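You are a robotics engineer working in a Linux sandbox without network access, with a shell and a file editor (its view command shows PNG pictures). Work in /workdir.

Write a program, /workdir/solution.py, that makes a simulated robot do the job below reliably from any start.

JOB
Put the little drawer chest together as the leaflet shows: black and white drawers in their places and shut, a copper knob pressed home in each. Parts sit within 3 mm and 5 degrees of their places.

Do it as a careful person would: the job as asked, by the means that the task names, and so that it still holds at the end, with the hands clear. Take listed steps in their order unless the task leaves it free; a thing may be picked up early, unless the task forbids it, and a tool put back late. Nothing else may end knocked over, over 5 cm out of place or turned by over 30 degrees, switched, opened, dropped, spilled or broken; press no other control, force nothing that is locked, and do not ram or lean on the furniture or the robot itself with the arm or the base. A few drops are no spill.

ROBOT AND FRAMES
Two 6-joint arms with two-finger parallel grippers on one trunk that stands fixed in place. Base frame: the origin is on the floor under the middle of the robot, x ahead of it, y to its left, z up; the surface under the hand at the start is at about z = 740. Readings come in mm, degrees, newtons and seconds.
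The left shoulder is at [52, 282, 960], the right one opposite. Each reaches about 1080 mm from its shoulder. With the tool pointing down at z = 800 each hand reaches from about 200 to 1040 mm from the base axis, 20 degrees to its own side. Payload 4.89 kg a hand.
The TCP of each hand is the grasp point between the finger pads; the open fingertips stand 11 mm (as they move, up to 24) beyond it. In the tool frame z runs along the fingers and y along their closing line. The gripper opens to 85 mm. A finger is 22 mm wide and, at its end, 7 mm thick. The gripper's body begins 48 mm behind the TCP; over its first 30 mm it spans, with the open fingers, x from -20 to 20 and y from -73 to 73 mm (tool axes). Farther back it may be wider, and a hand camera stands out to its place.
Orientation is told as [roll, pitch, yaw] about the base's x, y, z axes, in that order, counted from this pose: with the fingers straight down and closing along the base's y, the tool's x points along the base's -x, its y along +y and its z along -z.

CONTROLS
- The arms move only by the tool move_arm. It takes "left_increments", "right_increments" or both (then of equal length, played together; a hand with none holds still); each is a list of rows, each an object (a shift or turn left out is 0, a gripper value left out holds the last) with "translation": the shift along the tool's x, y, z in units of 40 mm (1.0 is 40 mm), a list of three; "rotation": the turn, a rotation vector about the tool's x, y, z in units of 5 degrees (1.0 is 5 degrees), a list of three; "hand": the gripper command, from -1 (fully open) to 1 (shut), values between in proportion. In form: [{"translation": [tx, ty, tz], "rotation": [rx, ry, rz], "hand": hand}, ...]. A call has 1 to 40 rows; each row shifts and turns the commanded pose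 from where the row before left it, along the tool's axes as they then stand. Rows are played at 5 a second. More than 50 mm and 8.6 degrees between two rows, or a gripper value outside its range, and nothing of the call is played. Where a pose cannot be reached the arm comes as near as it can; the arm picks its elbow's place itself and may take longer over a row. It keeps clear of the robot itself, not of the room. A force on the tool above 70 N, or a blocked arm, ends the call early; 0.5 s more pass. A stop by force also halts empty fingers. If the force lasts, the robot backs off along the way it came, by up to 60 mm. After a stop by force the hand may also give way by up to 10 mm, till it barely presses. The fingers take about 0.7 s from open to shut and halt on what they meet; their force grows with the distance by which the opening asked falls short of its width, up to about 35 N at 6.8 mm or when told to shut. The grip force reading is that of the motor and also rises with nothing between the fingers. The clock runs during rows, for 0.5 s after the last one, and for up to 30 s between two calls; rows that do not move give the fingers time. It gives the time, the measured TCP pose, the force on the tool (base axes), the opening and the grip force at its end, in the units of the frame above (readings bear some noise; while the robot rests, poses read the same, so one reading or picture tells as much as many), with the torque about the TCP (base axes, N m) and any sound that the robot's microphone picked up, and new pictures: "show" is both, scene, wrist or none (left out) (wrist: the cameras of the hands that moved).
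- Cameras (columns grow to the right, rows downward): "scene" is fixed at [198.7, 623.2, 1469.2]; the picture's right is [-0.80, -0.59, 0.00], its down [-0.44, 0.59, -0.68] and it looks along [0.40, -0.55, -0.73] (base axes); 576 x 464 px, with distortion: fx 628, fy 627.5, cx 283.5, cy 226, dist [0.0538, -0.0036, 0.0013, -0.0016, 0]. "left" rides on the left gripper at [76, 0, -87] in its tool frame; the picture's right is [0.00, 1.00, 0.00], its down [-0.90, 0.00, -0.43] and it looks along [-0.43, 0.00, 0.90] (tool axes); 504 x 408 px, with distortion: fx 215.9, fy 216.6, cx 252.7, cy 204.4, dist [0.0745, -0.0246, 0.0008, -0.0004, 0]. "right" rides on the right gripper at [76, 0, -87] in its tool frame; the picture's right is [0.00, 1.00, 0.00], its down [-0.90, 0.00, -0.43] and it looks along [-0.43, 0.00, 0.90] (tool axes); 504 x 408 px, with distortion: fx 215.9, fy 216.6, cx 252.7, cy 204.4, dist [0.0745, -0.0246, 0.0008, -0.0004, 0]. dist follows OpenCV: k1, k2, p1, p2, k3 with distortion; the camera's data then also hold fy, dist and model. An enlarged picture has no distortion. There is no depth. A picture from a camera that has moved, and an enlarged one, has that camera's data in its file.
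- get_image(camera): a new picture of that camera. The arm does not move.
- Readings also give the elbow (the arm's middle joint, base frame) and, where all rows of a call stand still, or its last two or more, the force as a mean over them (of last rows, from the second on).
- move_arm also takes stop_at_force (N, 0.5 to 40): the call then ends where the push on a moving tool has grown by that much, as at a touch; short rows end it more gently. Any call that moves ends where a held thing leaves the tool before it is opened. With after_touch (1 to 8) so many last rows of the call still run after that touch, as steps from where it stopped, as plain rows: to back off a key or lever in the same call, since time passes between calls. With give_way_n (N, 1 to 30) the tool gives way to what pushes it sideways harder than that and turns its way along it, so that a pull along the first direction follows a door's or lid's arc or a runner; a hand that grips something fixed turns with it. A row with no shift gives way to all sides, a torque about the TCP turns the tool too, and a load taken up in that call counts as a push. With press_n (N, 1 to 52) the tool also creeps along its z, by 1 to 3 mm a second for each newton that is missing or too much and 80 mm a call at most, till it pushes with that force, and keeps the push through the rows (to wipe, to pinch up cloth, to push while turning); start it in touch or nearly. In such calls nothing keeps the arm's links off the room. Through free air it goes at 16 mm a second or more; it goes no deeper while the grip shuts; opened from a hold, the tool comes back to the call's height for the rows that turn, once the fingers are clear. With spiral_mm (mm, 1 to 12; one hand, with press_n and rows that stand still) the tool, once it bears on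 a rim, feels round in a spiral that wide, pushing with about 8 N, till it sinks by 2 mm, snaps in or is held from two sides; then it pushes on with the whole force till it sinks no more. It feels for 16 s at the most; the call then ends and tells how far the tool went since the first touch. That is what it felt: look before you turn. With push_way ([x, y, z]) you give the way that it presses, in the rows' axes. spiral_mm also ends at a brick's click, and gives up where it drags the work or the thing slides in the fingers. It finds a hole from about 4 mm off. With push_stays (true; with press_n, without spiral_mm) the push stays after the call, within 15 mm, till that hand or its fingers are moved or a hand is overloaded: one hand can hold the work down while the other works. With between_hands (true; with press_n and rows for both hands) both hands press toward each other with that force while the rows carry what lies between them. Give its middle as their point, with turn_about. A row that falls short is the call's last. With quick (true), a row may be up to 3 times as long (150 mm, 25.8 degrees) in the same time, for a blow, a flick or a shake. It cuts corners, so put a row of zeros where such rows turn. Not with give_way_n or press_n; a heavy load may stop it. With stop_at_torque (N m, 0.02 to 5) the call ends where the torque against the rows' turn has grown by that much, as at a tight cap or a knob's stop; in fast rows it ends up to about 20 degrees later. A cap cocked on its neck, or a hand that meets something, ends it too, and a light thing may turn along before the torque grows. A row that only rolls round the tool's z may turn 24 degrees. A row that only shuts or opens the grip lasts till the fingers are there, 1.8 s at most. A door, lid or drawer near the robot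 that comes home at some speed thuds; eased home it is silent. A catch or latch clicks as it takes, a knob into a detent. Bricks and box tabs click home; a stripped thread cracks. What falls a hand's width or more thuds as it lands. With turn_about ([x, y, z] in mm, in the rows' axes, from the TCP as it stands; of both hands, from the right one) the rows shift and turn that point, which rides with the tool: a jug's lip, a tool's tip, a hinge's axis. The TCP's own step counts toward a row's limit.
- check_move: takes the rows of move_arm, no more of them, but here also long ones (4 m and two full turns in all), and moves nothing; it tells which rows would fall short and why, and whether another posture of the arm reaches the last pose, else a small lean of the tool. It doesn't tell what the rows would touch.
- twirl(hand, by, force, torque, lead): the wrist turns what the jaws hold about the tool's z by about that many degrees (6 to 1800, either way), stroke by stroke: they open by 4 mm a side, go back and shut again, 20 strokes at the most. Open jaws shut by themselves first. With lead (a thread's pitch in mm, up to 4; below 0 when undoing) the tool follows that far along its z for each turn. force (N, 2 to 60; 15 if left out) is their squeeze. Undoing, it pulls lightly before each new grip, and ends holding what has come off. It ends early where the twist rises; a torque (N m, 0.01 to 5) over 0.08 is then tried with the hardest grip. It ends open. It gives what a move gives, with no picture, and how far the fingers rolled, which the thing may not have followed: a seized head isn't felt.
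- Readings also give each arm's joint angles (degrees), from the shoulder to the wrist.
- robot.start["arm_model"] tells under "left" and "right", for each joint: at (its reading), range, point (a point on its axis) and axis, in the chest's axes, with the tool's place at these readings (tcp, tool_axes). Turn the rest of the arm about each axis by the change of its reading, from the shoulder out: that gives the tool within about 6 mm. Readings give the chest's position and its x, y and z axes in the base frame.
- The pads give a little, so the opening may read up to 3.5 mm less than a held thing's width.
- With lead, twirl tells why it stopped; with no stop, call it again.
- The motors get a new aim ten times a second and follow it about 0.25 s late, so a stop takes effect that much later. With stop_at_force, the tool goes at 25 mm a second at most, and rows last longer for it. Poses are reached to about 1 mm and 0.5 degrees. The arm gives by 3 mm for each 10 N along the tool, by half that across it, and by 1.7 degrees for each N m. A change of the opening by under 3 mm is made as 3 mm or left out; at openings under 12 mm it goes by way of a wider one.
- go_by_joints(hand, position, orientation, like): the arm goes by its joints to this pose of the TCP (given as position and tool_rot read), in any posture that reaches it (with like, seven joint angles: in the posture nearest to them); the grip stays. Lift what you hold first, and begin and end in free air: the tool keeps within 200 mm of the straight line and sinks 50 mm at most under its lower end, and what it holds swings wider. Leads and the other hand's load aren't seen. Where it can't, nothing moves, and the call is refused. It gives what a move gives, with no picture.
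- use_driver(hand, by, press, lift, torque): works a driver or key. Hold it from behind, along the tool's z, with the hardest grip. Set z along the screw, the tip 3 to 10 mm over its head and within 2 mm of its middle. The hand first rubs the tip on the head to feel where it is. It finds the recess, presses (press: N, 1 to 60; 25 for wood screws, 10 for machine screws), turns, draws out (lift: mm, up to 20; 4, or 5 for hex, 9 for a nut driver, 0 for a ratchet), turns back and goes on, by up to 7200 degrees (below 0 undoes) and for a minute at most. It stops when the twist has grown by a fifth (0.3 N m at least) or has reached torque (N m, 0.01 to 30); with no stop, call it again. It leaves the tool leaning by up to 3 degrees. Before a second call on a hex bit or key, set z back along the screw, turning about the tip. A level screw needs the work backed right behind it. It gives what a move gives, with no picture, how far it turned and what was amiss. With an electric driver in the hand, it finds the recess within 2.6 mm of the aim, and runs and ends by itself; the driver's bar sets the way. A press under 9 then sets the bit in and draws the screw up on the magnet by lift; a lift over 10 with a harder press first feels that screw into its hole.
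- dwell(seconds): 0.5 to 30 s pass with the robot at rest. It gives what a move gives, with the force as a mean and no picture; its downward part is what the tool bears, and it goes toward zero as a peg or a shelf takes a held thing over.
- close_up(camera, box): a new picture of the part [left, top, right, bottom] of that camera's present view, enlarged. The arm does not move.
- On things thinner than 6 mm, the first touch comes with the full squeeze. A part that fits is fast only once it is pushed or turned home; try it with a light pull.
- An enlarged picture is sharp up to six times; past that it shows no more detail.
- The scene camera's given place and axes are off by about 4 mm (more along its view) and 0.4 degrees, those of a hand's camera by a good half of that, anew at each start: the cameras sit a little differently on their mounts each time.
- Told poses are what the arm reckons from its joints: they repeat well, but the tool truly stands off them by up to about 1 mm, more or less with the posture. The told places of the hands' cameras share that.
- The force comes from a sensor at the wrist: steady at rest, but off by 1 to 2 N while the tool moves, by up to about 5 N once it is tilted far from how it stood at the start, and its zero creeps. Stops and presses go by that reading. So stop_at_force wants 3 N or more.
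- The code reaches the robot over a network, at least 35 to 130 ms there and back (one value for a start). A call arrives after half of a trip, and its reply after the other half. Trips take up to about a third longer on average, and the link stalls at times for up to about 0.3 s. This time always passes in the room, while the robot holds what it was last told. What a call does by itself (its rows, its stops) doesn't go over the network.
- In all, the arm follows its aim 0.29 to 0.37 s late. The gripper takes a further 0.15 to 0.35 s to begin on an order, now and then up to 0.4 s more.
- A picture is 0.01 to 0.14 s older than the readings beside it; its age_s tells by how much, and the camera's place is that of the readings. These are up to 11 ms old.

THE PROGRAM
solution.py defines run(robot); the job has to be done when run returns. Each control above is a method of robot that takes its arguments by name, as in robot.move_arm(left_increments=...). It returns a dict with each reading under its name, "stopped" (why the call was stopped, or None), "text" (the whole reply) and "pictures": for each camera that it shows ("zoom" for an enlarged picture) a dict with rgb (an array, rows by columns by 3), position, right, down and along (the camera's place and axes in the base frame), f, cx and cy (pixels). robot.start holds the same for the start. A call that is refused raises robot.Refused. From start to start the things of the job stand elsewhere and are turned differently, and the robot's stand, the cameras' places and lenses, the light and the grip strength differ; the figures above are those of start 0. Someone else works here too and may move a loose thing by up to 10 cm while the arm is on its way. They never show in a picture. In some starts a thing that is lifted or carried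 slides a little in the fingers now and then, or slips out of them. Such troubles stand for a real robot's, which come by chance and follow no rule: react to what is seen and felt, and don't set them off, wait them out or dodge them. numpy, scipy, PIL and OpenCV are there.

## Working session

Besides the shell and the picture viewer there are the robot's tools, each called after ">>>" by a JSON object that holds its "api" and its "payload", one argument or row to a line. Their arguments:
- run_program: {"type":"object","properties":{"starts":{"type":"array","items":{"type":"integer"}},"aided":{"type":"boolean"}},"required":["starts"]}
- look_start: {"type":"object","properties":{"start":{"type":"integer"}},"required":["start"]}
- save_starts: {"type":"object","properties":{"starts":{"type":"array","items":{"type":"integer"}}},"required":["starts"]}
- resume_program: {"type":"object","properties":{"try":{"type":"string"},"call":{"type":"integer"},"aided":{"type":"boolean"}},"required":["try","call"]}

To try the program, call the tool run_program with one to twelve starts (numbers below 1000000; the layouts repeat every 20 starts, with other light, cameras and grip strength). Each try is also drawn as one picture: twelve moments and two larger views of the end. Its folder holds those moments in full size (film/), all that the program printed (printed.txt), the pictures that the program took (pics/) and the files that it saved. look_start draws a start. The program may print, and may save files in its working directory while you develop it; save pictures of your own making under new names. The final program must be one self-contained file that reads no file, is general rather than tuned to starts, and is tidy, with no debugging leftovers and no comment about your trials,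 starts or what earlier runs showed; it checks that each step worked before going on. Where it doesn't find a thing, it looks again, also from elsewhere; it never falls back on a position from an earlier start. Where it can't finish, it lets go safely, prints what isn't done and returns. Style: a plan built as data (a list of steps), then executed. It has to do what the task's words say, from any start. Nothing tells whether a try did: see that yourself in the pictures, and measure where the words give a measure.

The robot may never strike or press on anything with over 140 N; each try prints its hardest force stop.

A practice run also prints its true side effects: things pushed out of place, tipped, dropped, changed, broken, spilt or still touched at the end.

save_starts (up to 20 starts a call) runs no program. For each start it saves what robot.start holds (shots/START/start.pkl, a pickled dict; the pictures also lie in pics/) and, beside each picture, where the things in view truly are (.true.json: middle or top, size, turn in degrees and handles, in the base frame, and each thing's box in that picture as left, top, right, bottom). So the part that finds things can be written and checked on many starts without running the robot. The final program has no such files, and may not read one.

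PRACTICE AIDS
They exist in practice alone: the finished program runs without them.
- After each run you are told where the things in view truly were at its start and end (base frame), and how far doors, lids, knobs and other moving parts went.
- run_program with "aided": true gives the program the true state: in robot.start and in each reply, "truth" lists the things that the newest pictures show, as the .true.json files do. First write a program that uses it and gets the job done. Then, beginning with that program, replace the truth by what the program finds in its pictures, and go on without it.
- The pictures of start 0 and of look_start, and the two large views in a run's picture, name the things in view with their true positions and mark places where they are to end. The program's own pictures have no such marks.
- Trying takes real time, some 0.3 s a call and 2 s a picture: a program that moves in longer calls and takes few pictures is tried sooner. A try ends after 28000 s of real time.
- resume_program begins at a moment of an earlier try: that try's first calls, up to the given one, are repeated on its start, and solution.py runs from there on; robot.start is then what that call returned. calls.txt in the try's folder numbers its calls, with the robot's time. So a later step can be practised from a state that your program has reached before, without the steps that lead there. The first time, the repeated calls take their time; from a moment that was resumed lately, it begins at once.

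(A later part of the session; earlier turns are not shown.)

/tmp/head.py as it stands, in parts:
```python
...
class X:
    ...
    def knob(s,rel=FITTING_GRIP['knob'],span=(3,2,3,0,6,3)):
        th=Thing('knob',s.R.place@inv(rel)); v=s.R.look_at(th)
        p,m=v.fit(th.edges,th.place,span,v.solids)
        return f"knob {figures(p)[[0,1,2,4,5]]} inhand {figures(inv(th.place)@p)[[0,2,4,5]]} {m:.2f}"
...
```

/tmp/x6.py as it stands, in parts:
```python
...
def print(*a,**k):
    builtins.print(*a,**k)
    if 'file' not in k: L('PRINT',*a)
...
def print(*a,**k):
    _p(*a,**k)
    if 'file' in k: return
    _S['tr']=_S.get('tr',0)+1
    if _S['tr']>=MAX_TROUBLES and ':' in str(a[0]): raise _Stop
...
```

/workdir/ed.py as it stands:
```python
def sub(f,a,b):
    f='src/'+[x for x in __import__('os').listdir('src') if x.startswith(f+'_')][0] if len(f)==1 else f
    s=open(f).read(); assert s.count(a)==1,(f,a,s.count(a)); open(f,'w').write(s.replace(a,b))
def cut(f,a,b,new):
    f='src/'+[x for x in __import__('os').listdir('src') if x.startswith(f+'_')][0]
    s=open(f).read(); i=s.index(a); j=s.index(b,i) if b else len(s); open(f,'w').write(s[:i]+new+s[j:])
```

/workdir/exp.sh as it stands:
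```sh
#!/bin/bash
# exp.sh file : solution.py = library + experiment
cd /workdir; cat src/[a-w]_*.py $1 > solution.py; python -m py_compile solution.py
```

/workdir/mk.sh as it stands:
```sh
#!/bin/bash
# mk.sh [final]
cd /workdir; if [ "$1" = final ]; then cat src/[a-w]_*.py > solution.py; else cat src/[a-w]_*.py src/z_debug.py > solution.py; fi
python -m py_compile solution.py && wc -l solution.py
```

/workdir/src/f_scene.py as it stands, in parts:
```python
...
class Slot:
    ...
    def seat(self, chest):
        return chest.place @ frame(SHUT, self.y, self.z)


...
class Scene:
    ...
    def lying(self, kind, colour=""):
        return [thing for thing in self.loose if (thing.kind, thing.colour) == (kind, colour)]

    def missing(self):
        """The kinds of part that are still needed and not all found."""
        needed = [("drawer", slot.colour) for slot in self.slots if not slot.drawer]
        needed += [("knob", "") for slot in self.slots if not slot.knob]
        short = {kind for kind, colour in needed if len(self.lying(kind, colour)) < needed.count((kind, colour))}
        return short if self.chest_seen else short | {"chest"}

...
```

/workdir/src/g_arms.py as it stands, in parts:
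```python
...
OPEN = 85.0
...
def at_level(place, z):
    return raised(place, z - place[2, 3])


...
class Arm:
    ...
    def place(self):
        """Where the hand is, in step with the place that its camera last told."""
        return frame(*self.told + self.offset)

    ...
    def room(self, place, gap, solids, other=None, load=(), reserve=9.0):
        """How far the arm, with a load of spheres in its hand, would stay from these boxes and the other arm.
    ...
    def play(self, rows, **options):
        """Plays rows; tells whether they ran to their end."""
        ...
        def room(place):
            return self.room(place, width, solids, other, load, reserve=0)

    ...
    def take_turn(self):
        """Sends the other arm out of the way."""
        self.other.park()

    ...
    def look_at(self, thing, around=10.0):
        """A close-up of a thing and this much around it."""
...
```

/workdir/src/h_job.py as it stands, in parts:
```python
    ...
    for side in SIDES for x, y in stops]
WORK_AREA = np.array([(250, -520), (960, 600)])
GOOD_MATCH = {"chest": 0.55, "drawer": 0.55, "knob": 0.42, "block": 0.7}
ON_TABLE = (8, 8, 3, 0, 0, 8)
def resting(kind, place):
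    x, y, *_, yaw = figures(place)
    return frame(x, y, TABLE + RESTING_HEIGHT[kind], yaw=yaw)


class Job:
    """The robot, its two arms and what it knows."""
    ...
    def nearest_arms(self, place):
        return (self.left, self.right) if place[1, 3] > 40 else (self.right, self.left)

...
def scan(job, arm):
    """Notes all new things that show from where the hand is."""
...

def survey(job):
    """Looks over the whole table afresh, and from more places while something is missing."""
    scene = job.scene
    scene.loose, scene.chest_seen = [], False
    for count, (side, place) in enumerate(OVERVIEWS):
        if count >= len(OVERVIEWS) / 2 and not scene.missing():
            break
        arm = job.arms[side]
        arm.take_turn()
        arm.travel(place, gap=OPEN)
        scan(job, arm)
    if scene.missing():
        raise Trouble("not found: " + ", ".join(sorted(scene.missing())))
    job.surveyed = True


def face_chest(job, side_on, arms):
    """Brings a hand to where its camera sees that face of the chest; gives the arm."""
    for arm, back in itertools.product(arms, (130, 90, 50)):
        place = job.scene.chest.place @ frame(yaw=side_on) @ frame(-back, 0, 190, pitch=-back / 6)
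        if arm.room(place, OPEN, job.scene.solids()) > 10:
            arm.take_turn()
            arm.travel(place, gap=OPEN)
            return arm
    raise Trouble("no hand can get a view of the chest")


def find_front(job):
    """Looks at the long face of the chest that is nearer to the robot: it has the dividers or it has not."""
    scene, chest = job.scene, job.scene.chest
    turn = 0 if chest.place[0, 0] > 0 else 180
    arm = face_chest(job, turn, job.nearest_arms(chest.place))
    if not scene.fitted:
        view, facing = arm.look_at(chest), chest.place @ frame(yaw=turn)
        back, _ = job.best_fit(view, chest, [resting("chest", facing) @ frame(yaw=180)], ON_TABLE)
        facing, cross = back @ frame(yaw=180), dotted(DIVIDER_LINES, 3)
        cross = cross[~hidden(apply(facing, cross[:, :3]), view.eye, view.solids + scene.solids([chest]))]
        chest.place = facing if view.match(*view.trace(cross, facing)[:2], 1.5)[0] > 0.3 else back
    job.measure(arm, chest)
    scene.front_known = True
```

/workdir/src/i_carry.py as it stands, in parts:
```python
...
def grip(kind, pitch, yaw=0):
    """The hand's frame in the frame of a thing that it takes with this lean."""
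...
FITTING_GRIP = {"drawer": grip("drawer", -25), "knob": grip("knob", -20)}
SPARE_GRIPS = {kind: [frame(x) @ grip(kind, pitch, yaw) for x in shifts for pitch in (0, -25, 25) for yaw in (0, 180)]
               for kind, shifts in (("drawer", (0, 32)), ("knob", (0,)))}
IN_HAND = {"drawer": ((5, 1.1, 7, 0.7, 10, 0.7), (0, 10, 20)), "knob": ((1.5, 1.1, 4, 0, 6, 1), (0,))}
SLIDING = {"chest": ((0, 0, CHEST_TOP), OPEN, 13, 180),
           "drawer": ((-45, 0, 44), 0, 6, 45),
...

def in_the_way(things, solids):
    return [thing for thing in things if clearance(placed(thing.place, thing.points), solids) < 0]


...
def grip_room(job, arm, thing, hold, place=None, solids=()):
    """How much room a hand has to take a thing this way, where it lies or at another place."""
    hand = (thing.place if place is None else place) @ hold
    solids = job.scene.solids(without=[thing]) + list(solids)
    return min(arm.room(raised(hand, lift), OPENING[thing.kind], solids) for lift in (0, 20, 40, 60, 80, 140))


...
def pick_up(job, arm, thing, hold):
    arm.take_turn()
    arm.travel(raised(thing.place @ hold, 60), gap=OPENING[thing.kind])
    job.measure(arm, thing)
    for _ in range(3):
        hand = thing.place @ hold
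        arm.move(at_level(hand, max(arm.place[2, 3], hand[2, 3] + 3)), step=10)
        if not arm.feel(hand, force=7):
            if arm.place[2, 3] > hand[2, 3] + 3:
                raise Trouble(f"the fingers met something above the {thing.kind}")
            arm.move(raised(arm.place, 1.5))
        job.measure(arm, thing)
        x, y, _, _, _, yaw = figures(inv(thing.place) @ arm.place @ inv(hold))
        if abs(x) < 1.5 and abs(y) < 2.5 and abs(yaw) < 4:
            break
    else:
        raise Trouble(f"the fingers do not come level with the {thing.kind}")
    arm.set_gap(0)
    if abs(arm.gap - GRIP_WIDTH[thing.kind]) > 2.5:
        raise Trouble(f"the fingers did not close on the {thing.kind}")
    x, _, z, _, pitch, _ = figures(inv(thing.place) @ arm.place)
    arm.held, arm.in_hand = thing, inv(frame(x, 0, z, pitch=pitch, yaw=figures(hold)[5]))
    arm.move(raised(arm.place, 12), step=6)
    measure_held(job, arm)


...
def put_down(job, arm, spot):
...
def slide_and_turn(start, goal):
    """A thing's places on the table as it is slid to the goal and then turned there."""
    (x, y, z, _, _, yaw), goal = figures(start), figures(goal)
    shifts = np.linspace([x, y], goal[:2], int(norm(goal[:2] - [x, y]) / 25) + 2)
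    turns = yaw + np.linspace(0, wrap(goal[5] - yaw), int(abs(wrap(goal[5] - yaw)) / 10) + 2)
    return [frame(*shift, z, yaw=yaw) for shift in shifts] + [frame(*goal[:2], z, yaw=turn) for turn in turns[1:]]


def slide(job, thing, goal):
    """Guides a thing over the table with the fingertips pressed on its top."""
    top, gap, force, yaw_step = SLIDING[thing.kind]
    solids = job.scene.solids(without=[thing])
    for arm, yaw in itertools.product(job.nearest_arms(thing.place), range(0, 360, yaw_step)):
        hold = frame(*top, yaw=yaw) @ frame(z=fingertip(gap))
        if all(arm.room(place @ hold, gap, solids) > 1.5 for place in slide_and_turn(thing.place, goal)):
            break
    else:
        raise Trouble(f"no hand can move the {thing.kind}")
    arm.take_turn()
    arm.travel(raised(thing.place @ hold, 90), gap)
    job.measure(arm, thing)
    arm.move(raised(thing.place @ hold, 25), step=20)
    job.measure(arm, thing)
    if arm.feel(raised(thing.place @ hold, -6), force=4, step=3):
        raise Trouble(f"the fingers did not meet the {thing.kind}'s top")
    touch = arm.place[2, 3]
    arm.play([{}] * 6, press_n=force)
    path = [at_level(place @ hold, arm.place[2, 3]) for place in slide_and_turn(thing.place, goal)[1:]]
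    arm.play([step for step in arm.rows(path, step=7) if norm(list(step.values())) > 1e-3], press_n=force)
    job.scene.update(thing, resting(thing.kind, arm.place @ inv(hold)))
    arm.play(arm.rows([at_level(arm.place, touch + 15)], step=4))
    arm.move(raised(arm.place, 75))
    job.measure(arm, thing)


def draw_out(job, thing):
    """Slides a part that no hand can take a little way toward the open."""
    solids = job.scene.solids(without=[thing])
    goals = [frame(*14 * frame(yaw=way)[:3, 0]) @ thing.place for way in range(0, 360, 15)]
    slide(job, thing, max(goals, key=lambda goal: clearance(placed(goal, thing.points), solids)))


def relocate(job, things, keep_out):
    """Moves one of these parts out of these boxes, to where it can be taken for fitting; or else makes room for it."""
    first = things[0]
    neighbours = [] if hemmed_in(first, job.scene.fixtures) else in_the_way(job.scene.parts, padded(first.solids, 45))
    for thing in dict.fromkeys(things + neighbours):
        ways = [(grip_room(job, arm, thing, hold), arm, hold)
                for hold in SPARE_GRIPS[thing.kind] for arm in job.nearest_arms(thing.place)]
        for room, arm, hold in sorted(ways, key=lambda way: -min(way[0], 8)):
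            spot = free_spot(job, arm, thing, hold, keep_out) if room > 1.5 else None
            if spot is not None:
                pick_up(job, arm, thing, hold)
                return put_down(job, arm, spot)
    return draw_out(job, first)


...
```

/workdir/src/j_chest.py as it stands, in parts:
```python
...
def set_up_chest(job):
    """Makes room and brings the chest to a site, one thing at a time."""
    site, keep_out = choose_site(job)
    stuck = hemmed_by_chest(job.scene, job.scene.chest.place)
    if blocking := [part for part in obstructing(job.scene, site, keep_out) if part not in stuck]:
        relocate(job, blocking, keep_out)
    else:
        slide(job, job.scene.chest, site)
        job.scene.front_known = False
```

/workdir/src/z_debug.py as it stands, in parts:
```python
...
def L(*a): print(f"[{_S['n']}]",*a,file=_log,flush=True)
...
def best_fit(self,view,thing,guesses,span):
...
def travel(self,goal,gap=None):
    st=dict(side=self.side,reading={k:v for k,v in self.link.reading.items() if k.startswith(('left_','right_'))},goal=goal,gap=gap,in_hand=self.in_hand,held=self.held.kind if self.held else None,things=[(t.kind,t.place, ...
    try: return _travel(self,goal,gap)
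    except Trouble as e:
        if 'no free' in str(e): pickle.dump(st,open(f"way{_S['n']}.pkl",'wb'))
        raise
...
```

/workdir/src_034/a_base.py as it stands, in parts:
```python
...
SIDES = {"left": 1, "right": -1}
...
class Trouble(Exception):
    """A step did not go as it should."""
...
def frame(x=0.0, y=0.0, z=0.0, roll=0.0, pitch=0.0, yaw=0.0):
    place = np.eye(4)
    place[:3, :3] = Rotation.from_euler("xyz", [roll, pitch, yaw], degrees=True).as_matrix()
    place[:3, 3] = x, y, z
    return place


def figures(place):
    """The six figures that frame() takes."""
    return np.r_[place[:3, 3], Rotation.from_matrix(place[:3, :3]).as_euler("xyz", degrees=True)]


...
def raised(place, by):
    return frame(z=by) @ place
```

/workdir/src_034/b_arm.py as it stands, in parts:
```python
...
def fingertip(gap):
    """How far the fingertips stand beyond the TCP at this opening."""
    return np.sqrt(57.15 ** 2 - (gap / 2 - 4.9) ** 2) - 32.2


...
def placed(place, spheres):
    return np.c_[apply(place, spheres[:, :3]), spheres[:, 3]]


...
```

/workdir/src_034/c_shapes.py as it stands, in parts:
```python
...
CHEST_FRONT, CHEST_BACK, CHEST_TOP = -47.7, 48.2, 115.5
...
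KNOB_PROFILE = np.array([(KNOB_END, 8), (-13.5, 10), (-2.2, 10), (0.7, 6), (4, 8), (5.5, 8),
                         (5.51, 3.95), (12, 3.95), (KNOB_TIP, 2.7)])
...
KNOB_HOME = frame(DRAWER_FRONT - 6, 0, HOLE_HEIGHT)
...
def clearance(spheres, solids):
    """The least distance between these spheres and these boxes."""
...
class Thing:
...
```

View /workdir/v/m.png

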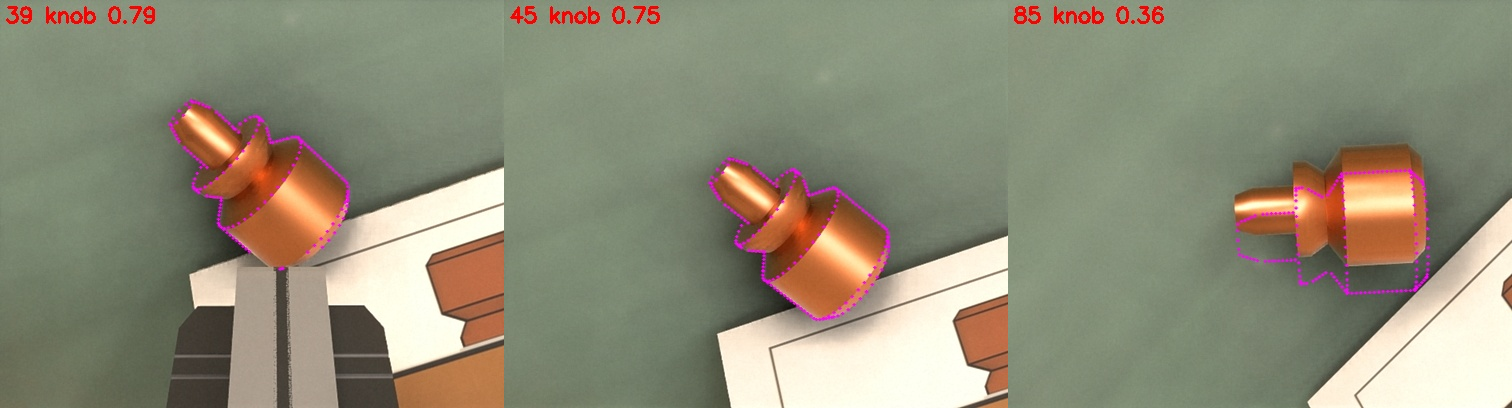

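```bash
cd /workdir && cat > t17.py <<'EOF'
from t12 import *
job=Job(R); sc=job.scene
leaf=[np.array([[842.,-126,740],[842,300,740]])]
def grips(sh): return [frame(x)@grip('knob',p,y) for x in sh for p in (0,-25,25) for y in (0,180)]
for name in ('block','leaflet'):
    sc.leaflets=leaf if name=='leaflet' else []
    fixed=[Thing('block',frame(690,-100,740,yaw=90))] if name=='block' else []
    for gap in (0,5,10,15):
        out=[]
        for sh in ((0,),(0,11,-11)):
            s=''
            for yaw in range(0,181,15):
                ext=max(x*np.cos(np.radians(yaw))+r*abs(np.sin(np.radians(yaw))) for x,r in KNOB_PROFILE)
                k=Thing('knob',frame((670 if name=='block' else 843)-gap-ext,-80,750,yaw=yaw)); sc.loose=fixed+[k]
                s+='#' if any(grip_room(job,a,k,h)>1.5 for h in grips(sh) for a in job.arms.values()) else '.'
            out.append(s)
        print(name,gap,*out)
EOF
python t17.py
```

```text
block 0 ###.......... ####......###
block 5 ####.......## #####....####
block 10 #####.....### ######.######
block 15 ############# #############
leaflet 0 ###.......... ####......###
leaflet 5 ####.......## #####...#####
leaflet 10 #####...##### #####...#####
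leaflet 15 ######.###### ######.######
```

```bash
cd /workdir && cat > /tmp/e6.py <<'EOF'
from ed import *
cut('i','SPARE_GRIPS =','IN_HAND =','''GRIP_SHIFTS = {"drawer": ((0, 0, 0), (32, 0, 0), (0, 0, 9)), "knob": ((0, 0, 0), (11, 0, 0), (-11, 0, 0))}
SPARE_GRIPS = {kind: [frame(*shift) @ grip(kind, pitch, yaw)
                      for shift, pitch, yaw in itertools.product(shifts, (0, -25, 25), (0, 180))]
               for kind, shifts in GRIP_SHIFTS.items()}
''')
cut('i','SLIDING =','def in_the_way','''

''')
cut('i','def slide(job','    arm.take_turn()\n    arm.travel(raised(thing.place @ hold, 90)','''def slide(job, thing, goal, tips, gap, force):
    """Guides a thing over the table with the fingertips pressed on it at one of these places in its frame."""
    solids = job.scene.solids(without=[thing])
    for arm, touch in itertools.product(job.nearest_arms(thing.place), tips):
        hold = touch @ frame(z=fingertip(gap))
        if all(arm.room(place @ hold, gap, solids) > 1.5 for place in slide_and_turn(thing.place, goal)):
            break
    else:
        raise Trouble(f"no hand can move the {thing.kind}")
''')
sub('i','''    touch = arm.place[2, 3]
    arm.play([{}] * 6''','''    clear = arm.place[2, 3] + 15
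    arm.play([{}] * 6''')
sub('i','at_level(arm.place, touch + 15)','at_level(arm.place, clear)')
cut('i','def draw_out(','def relocate','''def roll_out(job, knob):
    """Rolls a knob that no hand can take a little way toward the open."""
    solids = job.scene.solids(without=[knob])
    goals = [knob.place @ frame(y=stroke) for stroke in (-18, 18)]
    goal = max(goals, key=lambda goal: clearance(placed(goal, knob.points), solids))
    slide(job, knob, goal, [frame(-7.5, 0, 10, yaw=yaw) for yaw in (90, 270, 45, 135, 225, 315)], gap=0, force=5)
    job.surveyed = False


''')
sub('i','''    return draw_out(job, first)
''','''    if first.kind != "knob":
        raise Trouble(f"no hand can move the {first.kind}")
    return roll_out(job, first)
''')
sub('j','''        slide(job, job.scene.chest, site)
''','''        slide(job, job.scene.chest, site, [frame(z=CHEST_TOP, yaw=yaw) for yaw in (0, 180)], gap=OPEN, force=13)
''')
EOF
PYTHONPATH=. python /tmp/e6.py; awk 'length>120{print FILENAME": "FNR": "length}' src/[a-w]_*.py; sed -n 10,30p src/i_carry.py
cat src/z_debug.py > /tmp/x7.py && cat >> /tmp/x7.py <<'EOF'

_ji2=Job.__init__
def ji2(self,robot):
    robot.start['pictures']={k:robot.get_image(camera=k)['pictures'][k] for k in SIDES}
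    _ji2(self,robot)
    sc=self.scene; sc.chest.place=frame(600,100,740)
    for i,s in enumerate(sc.slots):
        s.drawer=Thing('drawer',s.seat(sc.chest),s.colour)
        if i<3: s.knob=Thing('knob',s.drawer.place@KNOB_HOME); s.pressed=True
Job.__init__=ji2
MAX_TROUBLES=6
_ik=insert_knob
def insert_knob(job,slot):
    # first: take the knob by the shifted grip, lay it alongside the block, then let the program get on
    if not _S.get('laid'):
        _S['laid']=1
        k=job.scene.lying('knob')[0]; b=job.scene.lying('block')[0]
        relocate(job,[k],[])
        arm=job.right; hold=SPARE_GRIPS['knob'][0]
        pick_up(job,arm,k,hold)
        spots=[resting('knob',b.place@frame(40,s*46,yaw=y)) for s in(-1,1) for y in (0,180)]
        spot=max(spots,key=lambda p:grip_room(job,arm,k,hold,p)-p[0,3]/100)
        put_down(job,arm,spot)
        g=k.place@frame(y=-18*np.sign((inv(k.place)@b.place)[1,3])*-1)
        slide(job,k,g,[frame(-7.5,0,10,yaw=y) for y in (90,270)],0,5) if 0 else None
        for _ in range(2):
            g=k.place@frame(y=18*np.sign((inv(k.place)@b.place)[1,3]))
            try: slide(job,k,g,[frame(-7.5,0,10,yaw=y) for y in (90,270)],0,5)
            except Trouble: pass
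            k.place=job.best_fit(arm.look_at(k,25),k,[k.place@frame(y=y) for y in(-10,-5,0,5,10)],ON_TABLE)[0]
            L('  rel',figures(inv(b.place)@k.place))
        return
    _ik(job,slot)
EOF
./exp.sh /tmp/x7.py
```

```text
FITTING_GRIP = {"drawer": grip("drawer", -25), "knob": grip("knob", -20)}
GRIP_SHIFTS = {"drawer": ((0, 0, 0), (32, 0, 0), (0, 0, 9)), "knob": ((0, 0, 0), (11, 0, 0), (-11, 0, 0))}
SPARE_GRIPS = {kind: [frame(*shift) @ grip(kind, pitch, yaw)
                      for shift, pitch, yaw in itertools.product(shifts, (0, -25, 25), (0, 180))]
               for kind, shifts in GRIP_SHIFTS.items()}
IN_HAND = {"drawer": ((5, 1.1, 7, 0.7, 10, 0.7), (0, 10, 20)), "knob": ((1.5, 1.1, 4, 0, 6, 1), (0,))}


def in_the_way(things, solids):
    return [thing for thing in things if clearance(placed(thing.place, thing.points), solids) < 0]


def hemmed_in(thing, solids):
    """Whether these boxes leave a hand no room to take a part in any way."""
    hand = hand_spheres(OPENING[thing.kind])
    return all(clearance(placed(thing.place @ hold, hand), solids) < 5 for hold in SPARE_GRIPS[thing.kind])


def grip_room(job, arm, thing, hold, place=None, solids=()):
```

>>> {"api": "resume_program", "payload": {
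  "try": "034_start48",
  "call": 646
}}

```text
start 48: the program ran to its end; ended at 1701 s after 228 calls; force stops 0; side effects: dc block was pushed out of place; picture: runs/037_start48/film.png
truly, at the start (base frame, mm): chest frame middle [530.0, 92.0, 798.0], turned 121.0 degrees; black mini drawer middle [717.0, 373.0, 762.0], turned -67.0 degrees; white mini drawer middle [601.0, 250.0, 762.0], turned -102.0 degrees; white mini drawer middle [675.0, -2.0, 762.0], turned -90.0 degrees; black mini drawer middle [610.0, -103.0, 762.0], turned -131.0 degrees; copper knob middle [784.0, 202.0, 750.0], turned -157.0 degrees; copper knob middle [657.0, 108.0, 750.0], turned 13.0 degrees; copper knob middle [778.0, 14.0, 750.0], turned -153.0 degrees; copper knob middle [624.0, -264.0, 750.0], turned 139.0 degrees; knob block middle [740.0, -150.0, 748.0], turned -90.0 degrees; steel ball middle [752.0, -451.0, 762.0], turned 90.0 degrees; ball cage middle [610.0, -510.0, 752.0], turned -80.0 degrees
truly, at the end (base frame, mm): chest frame middle [543.0, 89.0, 798.0], turned -92.0 degrees; black mini drawer middle [539.0, 120.0, 782.0], turned -92.0 degrees; white mini drawer middle [536.0, 58.0, 782.0], turned -93.0 degrees; white mini drawer middle [539.0, 120.0, 828.0], turned -91.0 degrees; black mini drawer middle [537.0, 59.0, 828.0], turned -92.0 degrees; copper knob middle [486.0, 121.0, 827.0], turned 90.0 degrees; copper knob middle [483.0, 61.0, 781.0], turned 89.0 degrees; copper knob middle [484.0, 60.0, 827.0], turned -93.0 degrees; copper knob middle [486.0, 121.0, 781.0], turned -149.0 degrees; ball cage middle [610.0, -510.0, 752.0], turned -80.0 degrees
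The chest is put together.
```

```bash
cd /workdir && grep -v "fit chest\|state\|   mv\|scene\|fit block" runs/037_start48/log.txt | sed 's/  */ /g' | cut -c1-120 | sed -n '4,75p'
```

```text
[11] fit knob 0.20 [569.6 75.5 750.1 0. -0. 176.8] d 
[15] fit knob 0.68 [ 826.8 -104.2 749.9 0. 0. -156.1] d 
[28] find_front t 1279.9
[31] relocate t 1291.2
[31] pick_up right knob[ 827. -104.] [ 3.5 0. 16.4 0. 0. 180. ] t 1291.2
[36] fit knob 0.80 [ 825.8 -101.7 749.7 0. -0. -155.5] d [-0.1 -2.7 -0.3 -0. 0.5] 
[39] fit knob 0.79 [ 825.7 -101.8 749.9 0. -0. -155.4] d [ 0.2 0.1 -0.1 -0. 0.2] 
[42] fit knob HELD 0.62 [ 825.6 -102.7 761. -0.1 -0.3 -155.6] d [ 0.2 0. -0.3 -0.3 -0.1] 
[42] put_down right [755. -88.4 750. 0. 0. 0. ] t 1315.8
[44] fit knob HELD 0.61 [757.5 -89.2 760.9 -0.1 0.2 -0.1] d [ 0. -0. -1.5 0.4 0. ] 
[50] fit knob 0.83 [754.3 -88.3 749.2 0. -0. -0.2] d [-0.4 0. -0.8 -0. -0.1] 
[50] pick_up right knob[754. -88.] [-7.5 0. 16.4 0. 0. 0. ] t 1331.7
[52] fit knob 0.73 [753.1 -88.6 749.4 0. -0. 0.2] d [-1.2 -0.3 -0.6 -0. 0.4] 
[55] fit knob 0.85 [753.5 -88.2 749.4 -0. -0. 0.1] d [ 0.3 0.4 -0.6 -0. -0. ] 
[58] fit knob HELD 0.74 [753.3 -89.2 761.7 -0.3 -0.1 0.4] d [-0. 0. 0.3 -0. 0. ] 
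[58] put_down right [ 641.4 -265.5 750. 0. 0. 127.3] t 1349.1
[60] fit knob HELD 0.73 [ 642.5 -265.9 761.9 0.3 -0.2 126.9] d [ 0. 0. 0. -0.2 0.1] 
[66] fit knob 0.81 [ 640.9 -264.8 748.1 -0. 0. 127.4] d [ 0.7 0. -1.9 0. -0. ] 
[66] slide knob[ 641. -265.] [ 655.2 -253.9 748.1 -0. 0. 127.4] t 1365.7
[71] fit knob 0.83 [ 641.1 -264.2 749.5 0. -0. 127.8] d [ 0.4 -0.5 -0.5 -0. 0.3] 
[73] fit knob 0.83 [ 641.7 -264.7 750.2 0. -0. 127.5] d [-0.8 -0.1 0.2 -0. -0.2] 
[79] fit knob 0.81 [ 646.1 -261.3 749.5 0. -0. 127.8] d [ 0.2 11.8 -0.5 -0. 0.2] 
[80] fit knob 0.83 [ 645.8 -261.4 748.7 0. -0. 127.8] d [ 0.1 0.2 -0.9 -0. -0.1] 
[80] rel [40.5 40. 9.4 -0. -0. 0.5]
[80] slide knob[ 646. -261.] [ 660.1 -250.4 748.7 0. -0. 127.8] t 1392.0
[82] fit knob 0.83 [ 646. -261.3 748.9 0. -0. 127.8] d [ 0. -0.2 -1.1 -0. 0.1] 
[84] fit knob 0.82 [ 646.4 -261. 750.6 -0. -0. 127.7] d [-0. -0.4 0.6 -0. -0.1] 
[90] fit knob 0.85 [ 653.6 -255.5 750.1 -0. -0. 127.9] d [ 0.3 7.3 0.1 -0. 0.3] 
[91] fit knob 0.85 [ 653.7 -255.4 749.9 0. -0. 127.9] d [ 0. -0.1 -0.2 -0. -0. ] 
[91] rel [40.6 30.2 10.7 -0. -0. 0.6]
[91] insert_knob top right t 1407.9
[91] relocate t 1407.9
[91] slide knob[ 654. -255.] [ 639.5 -266.5 749.9 0. -0. 127.9] t 1407.9
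[93] fit knob 0.87 [ 653.9 -255.3 749.6 0. -0. 127.7] d [ 0. -0.2 -0.4 -0. -0.2] 
[95] fit knob 0.84 [ 653.7 -255.2 750.2 0. -0. 127.2] d [ 0.2 0.1 0.2 -0. -0.5] 
[101] fit knob 0.78 [ 646. -261.2 748.7 0. -0. 128.7] d [ 0. -8.8 -1.3 -0. 0.6] 
[101] survey t 1423.5
[107] fit knob 0.41 [488.5 99.9 750.2 -0. -0. 0.2] d 
[108] fit knob 0.39 [487.8 63.6 750. -0. -0. -90.5] d 
[111] fit knob 0.20 [570.7 78.7 750. -0. -0. 167.8] d 
[122] fit knob 0.71 [ 643.8 -262.8 749.9 0. -0. 128. ] d 
[128] find_front t 1480.0
[131] insert_knob top right t 1491.3
[131] relocate t 1491.3
[131] slide knob[ 644. -263.] [ 629.6 -273.9 749.9 0. -0. 128. ] t 1491.3
[136] fit knob 0.82 [ 645.7 -261.1 749.1 0. -0. 128.5] d [ 0.1 -2.6 -0.9 -0. 0.5] 
[138] fit knob 0.82 [ 646. -261. 750.4 0. -0. 127.4] d [-0.1 -0.3 0.4 -0. -1.1] 
[144] fit knob 0.76 [ 639.1 -266.5 748.7 -0. -0. 128.7] d [ 0.2 -11.9 -1.3 -0. 0.5] 
[144] survey t 1520.7
[150] fit knob 0.41 [488.7 99.5 750.1 -0. -0. -0. ] d 
[151] fit knob 0.40 [487.8 63. 750. -0. -0. -91.3] d 
[154] fit knob 0.20 [570.5 78.8 750. 0. 0. 168.2] d 
[165] fit knob 0.70 [ 637.2 -268.4 749.8 0. 0. 127.7] d 
[171] find_front t 1579.1
[174] insert_knob top right t 1590.4
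[179] fit drawer 0.86 [534.4 58.7 805.9 0. 0.2 -1.8] d 
[179] pick_up right knob[ 637. -268.] [-16. 0. 18.7 0. -20. 0. ] t 1606.0
[183] fit knob 0.88 [ 639.4 -267. 749.1 0. -0. 128.3] d [-0.2 -2.6 -0.9 -0. 0.6] 
[186] fit knob 0.86 [ 639.2 -267.3 749.4 0. 0. 128.3] d [-0.1 0.3 -0.6 0. 0. ] 
[189] fit knob HELD 0.77 [ 639.4 -267.2 761.3 0.2 0.1 127.9] d [ 0. -0.1 0.1 0.1 0. ] 
[191] fit knob HELD 0.73 [433.4 63.1 825.1 -0.2 -0.1 -1.6] d [-0.1 0. -0. 0.1 0. ] 
[191] place_backstop top right t 1633.0
[202] fit knob HELD 0.66 [461.4 60.9 826.3 0.2 0.3 -1.9] d [ 0.2 -0.1 -0.2 0.1 -0.3] 
[218] fit knob 0.77 [484.1 60.5 826.2 0. -0.1 -1.8] d 
[218] inspect t 1687.2
[222] fit knob 0.81 [485.4 120.8 780.2 -0. -0.1 -1.4] d 
[223] fit knob 0.80 [483.8 59.8 779.9 0. 0.1 -2.8] d 
[224] fit knob 0.84 [486.1 120.9 826. -0. 0. -1.5] d 
[225] fit knob 0.79 [484.4 60.2 826.2 0. -0.1 -1.7] d [ 8.1 1. -0.1 -0.1 -0.2] 
[226] PRINT The chest is put together.
[226] END real 368
```

```bash
cd /workdir && cat > /tmp/e7.py <<'EOF'
from ed import *
sub('i','''gap=0, force=5)
    job.surveyed = False
''','''gap=0, force=5)
''')
sub('h','(960, 600)])','(960, 660)])')
s=open('src/h_job.py').read()
i=s.index('def face_chest'); j=s.index('def find_front')
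fc=s[i:j]; s=s[:i]+s[j:]
s=s.replace('def survey(job):',fc+'def survey(job):'); open('src/h_job.py','w').write(s)
sub('h','''def face_chest(job, side_on, arms):
    """Brings a hand to where its camera sees that face of the chest; gives the arm."""
    for arm, back in itertools.product(arms, (130, 90, 50)):
        place = job.scene.chest.place @ frame(yaw=side_on) @ frame(-back, 0, 190, pitch=-back / 6)
''','''def face_chest(job, turn):
    """Brings a hand to where its camera sees the face of the chest that is this far round; gives the arm."""
    for arm, back in itertools.product(job.nearest_arms(job.scene.chest.place), (130, 90, 50)):
        place = job.scene.chest.place @ frame(yaw=turn) @ frame(-back, 0, 190, pitch=-back / 6)
''')
sub('h','face_chest(job, turn, job.nearest_arms(chest.place))','face_chest(job, turn)')
sub('h','''    if scene.missing():
        raise Trouble("not found''','''    for turn in range(0, 360, 90):
        if scene.chest_seen and scene.missing():
            with suppress(Trouble):
                scan(job, face_chest(job, turn))
    if scene.missing():
        raise Trouble("not found''')
EOF
PYTHONPATH=. python /tmp/e7.py; awk 'length>120{print FILENAME": "FNR": "length}' src/[a-w]_*.py; ./mk.sh
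```

```text
1634 solution.py
```

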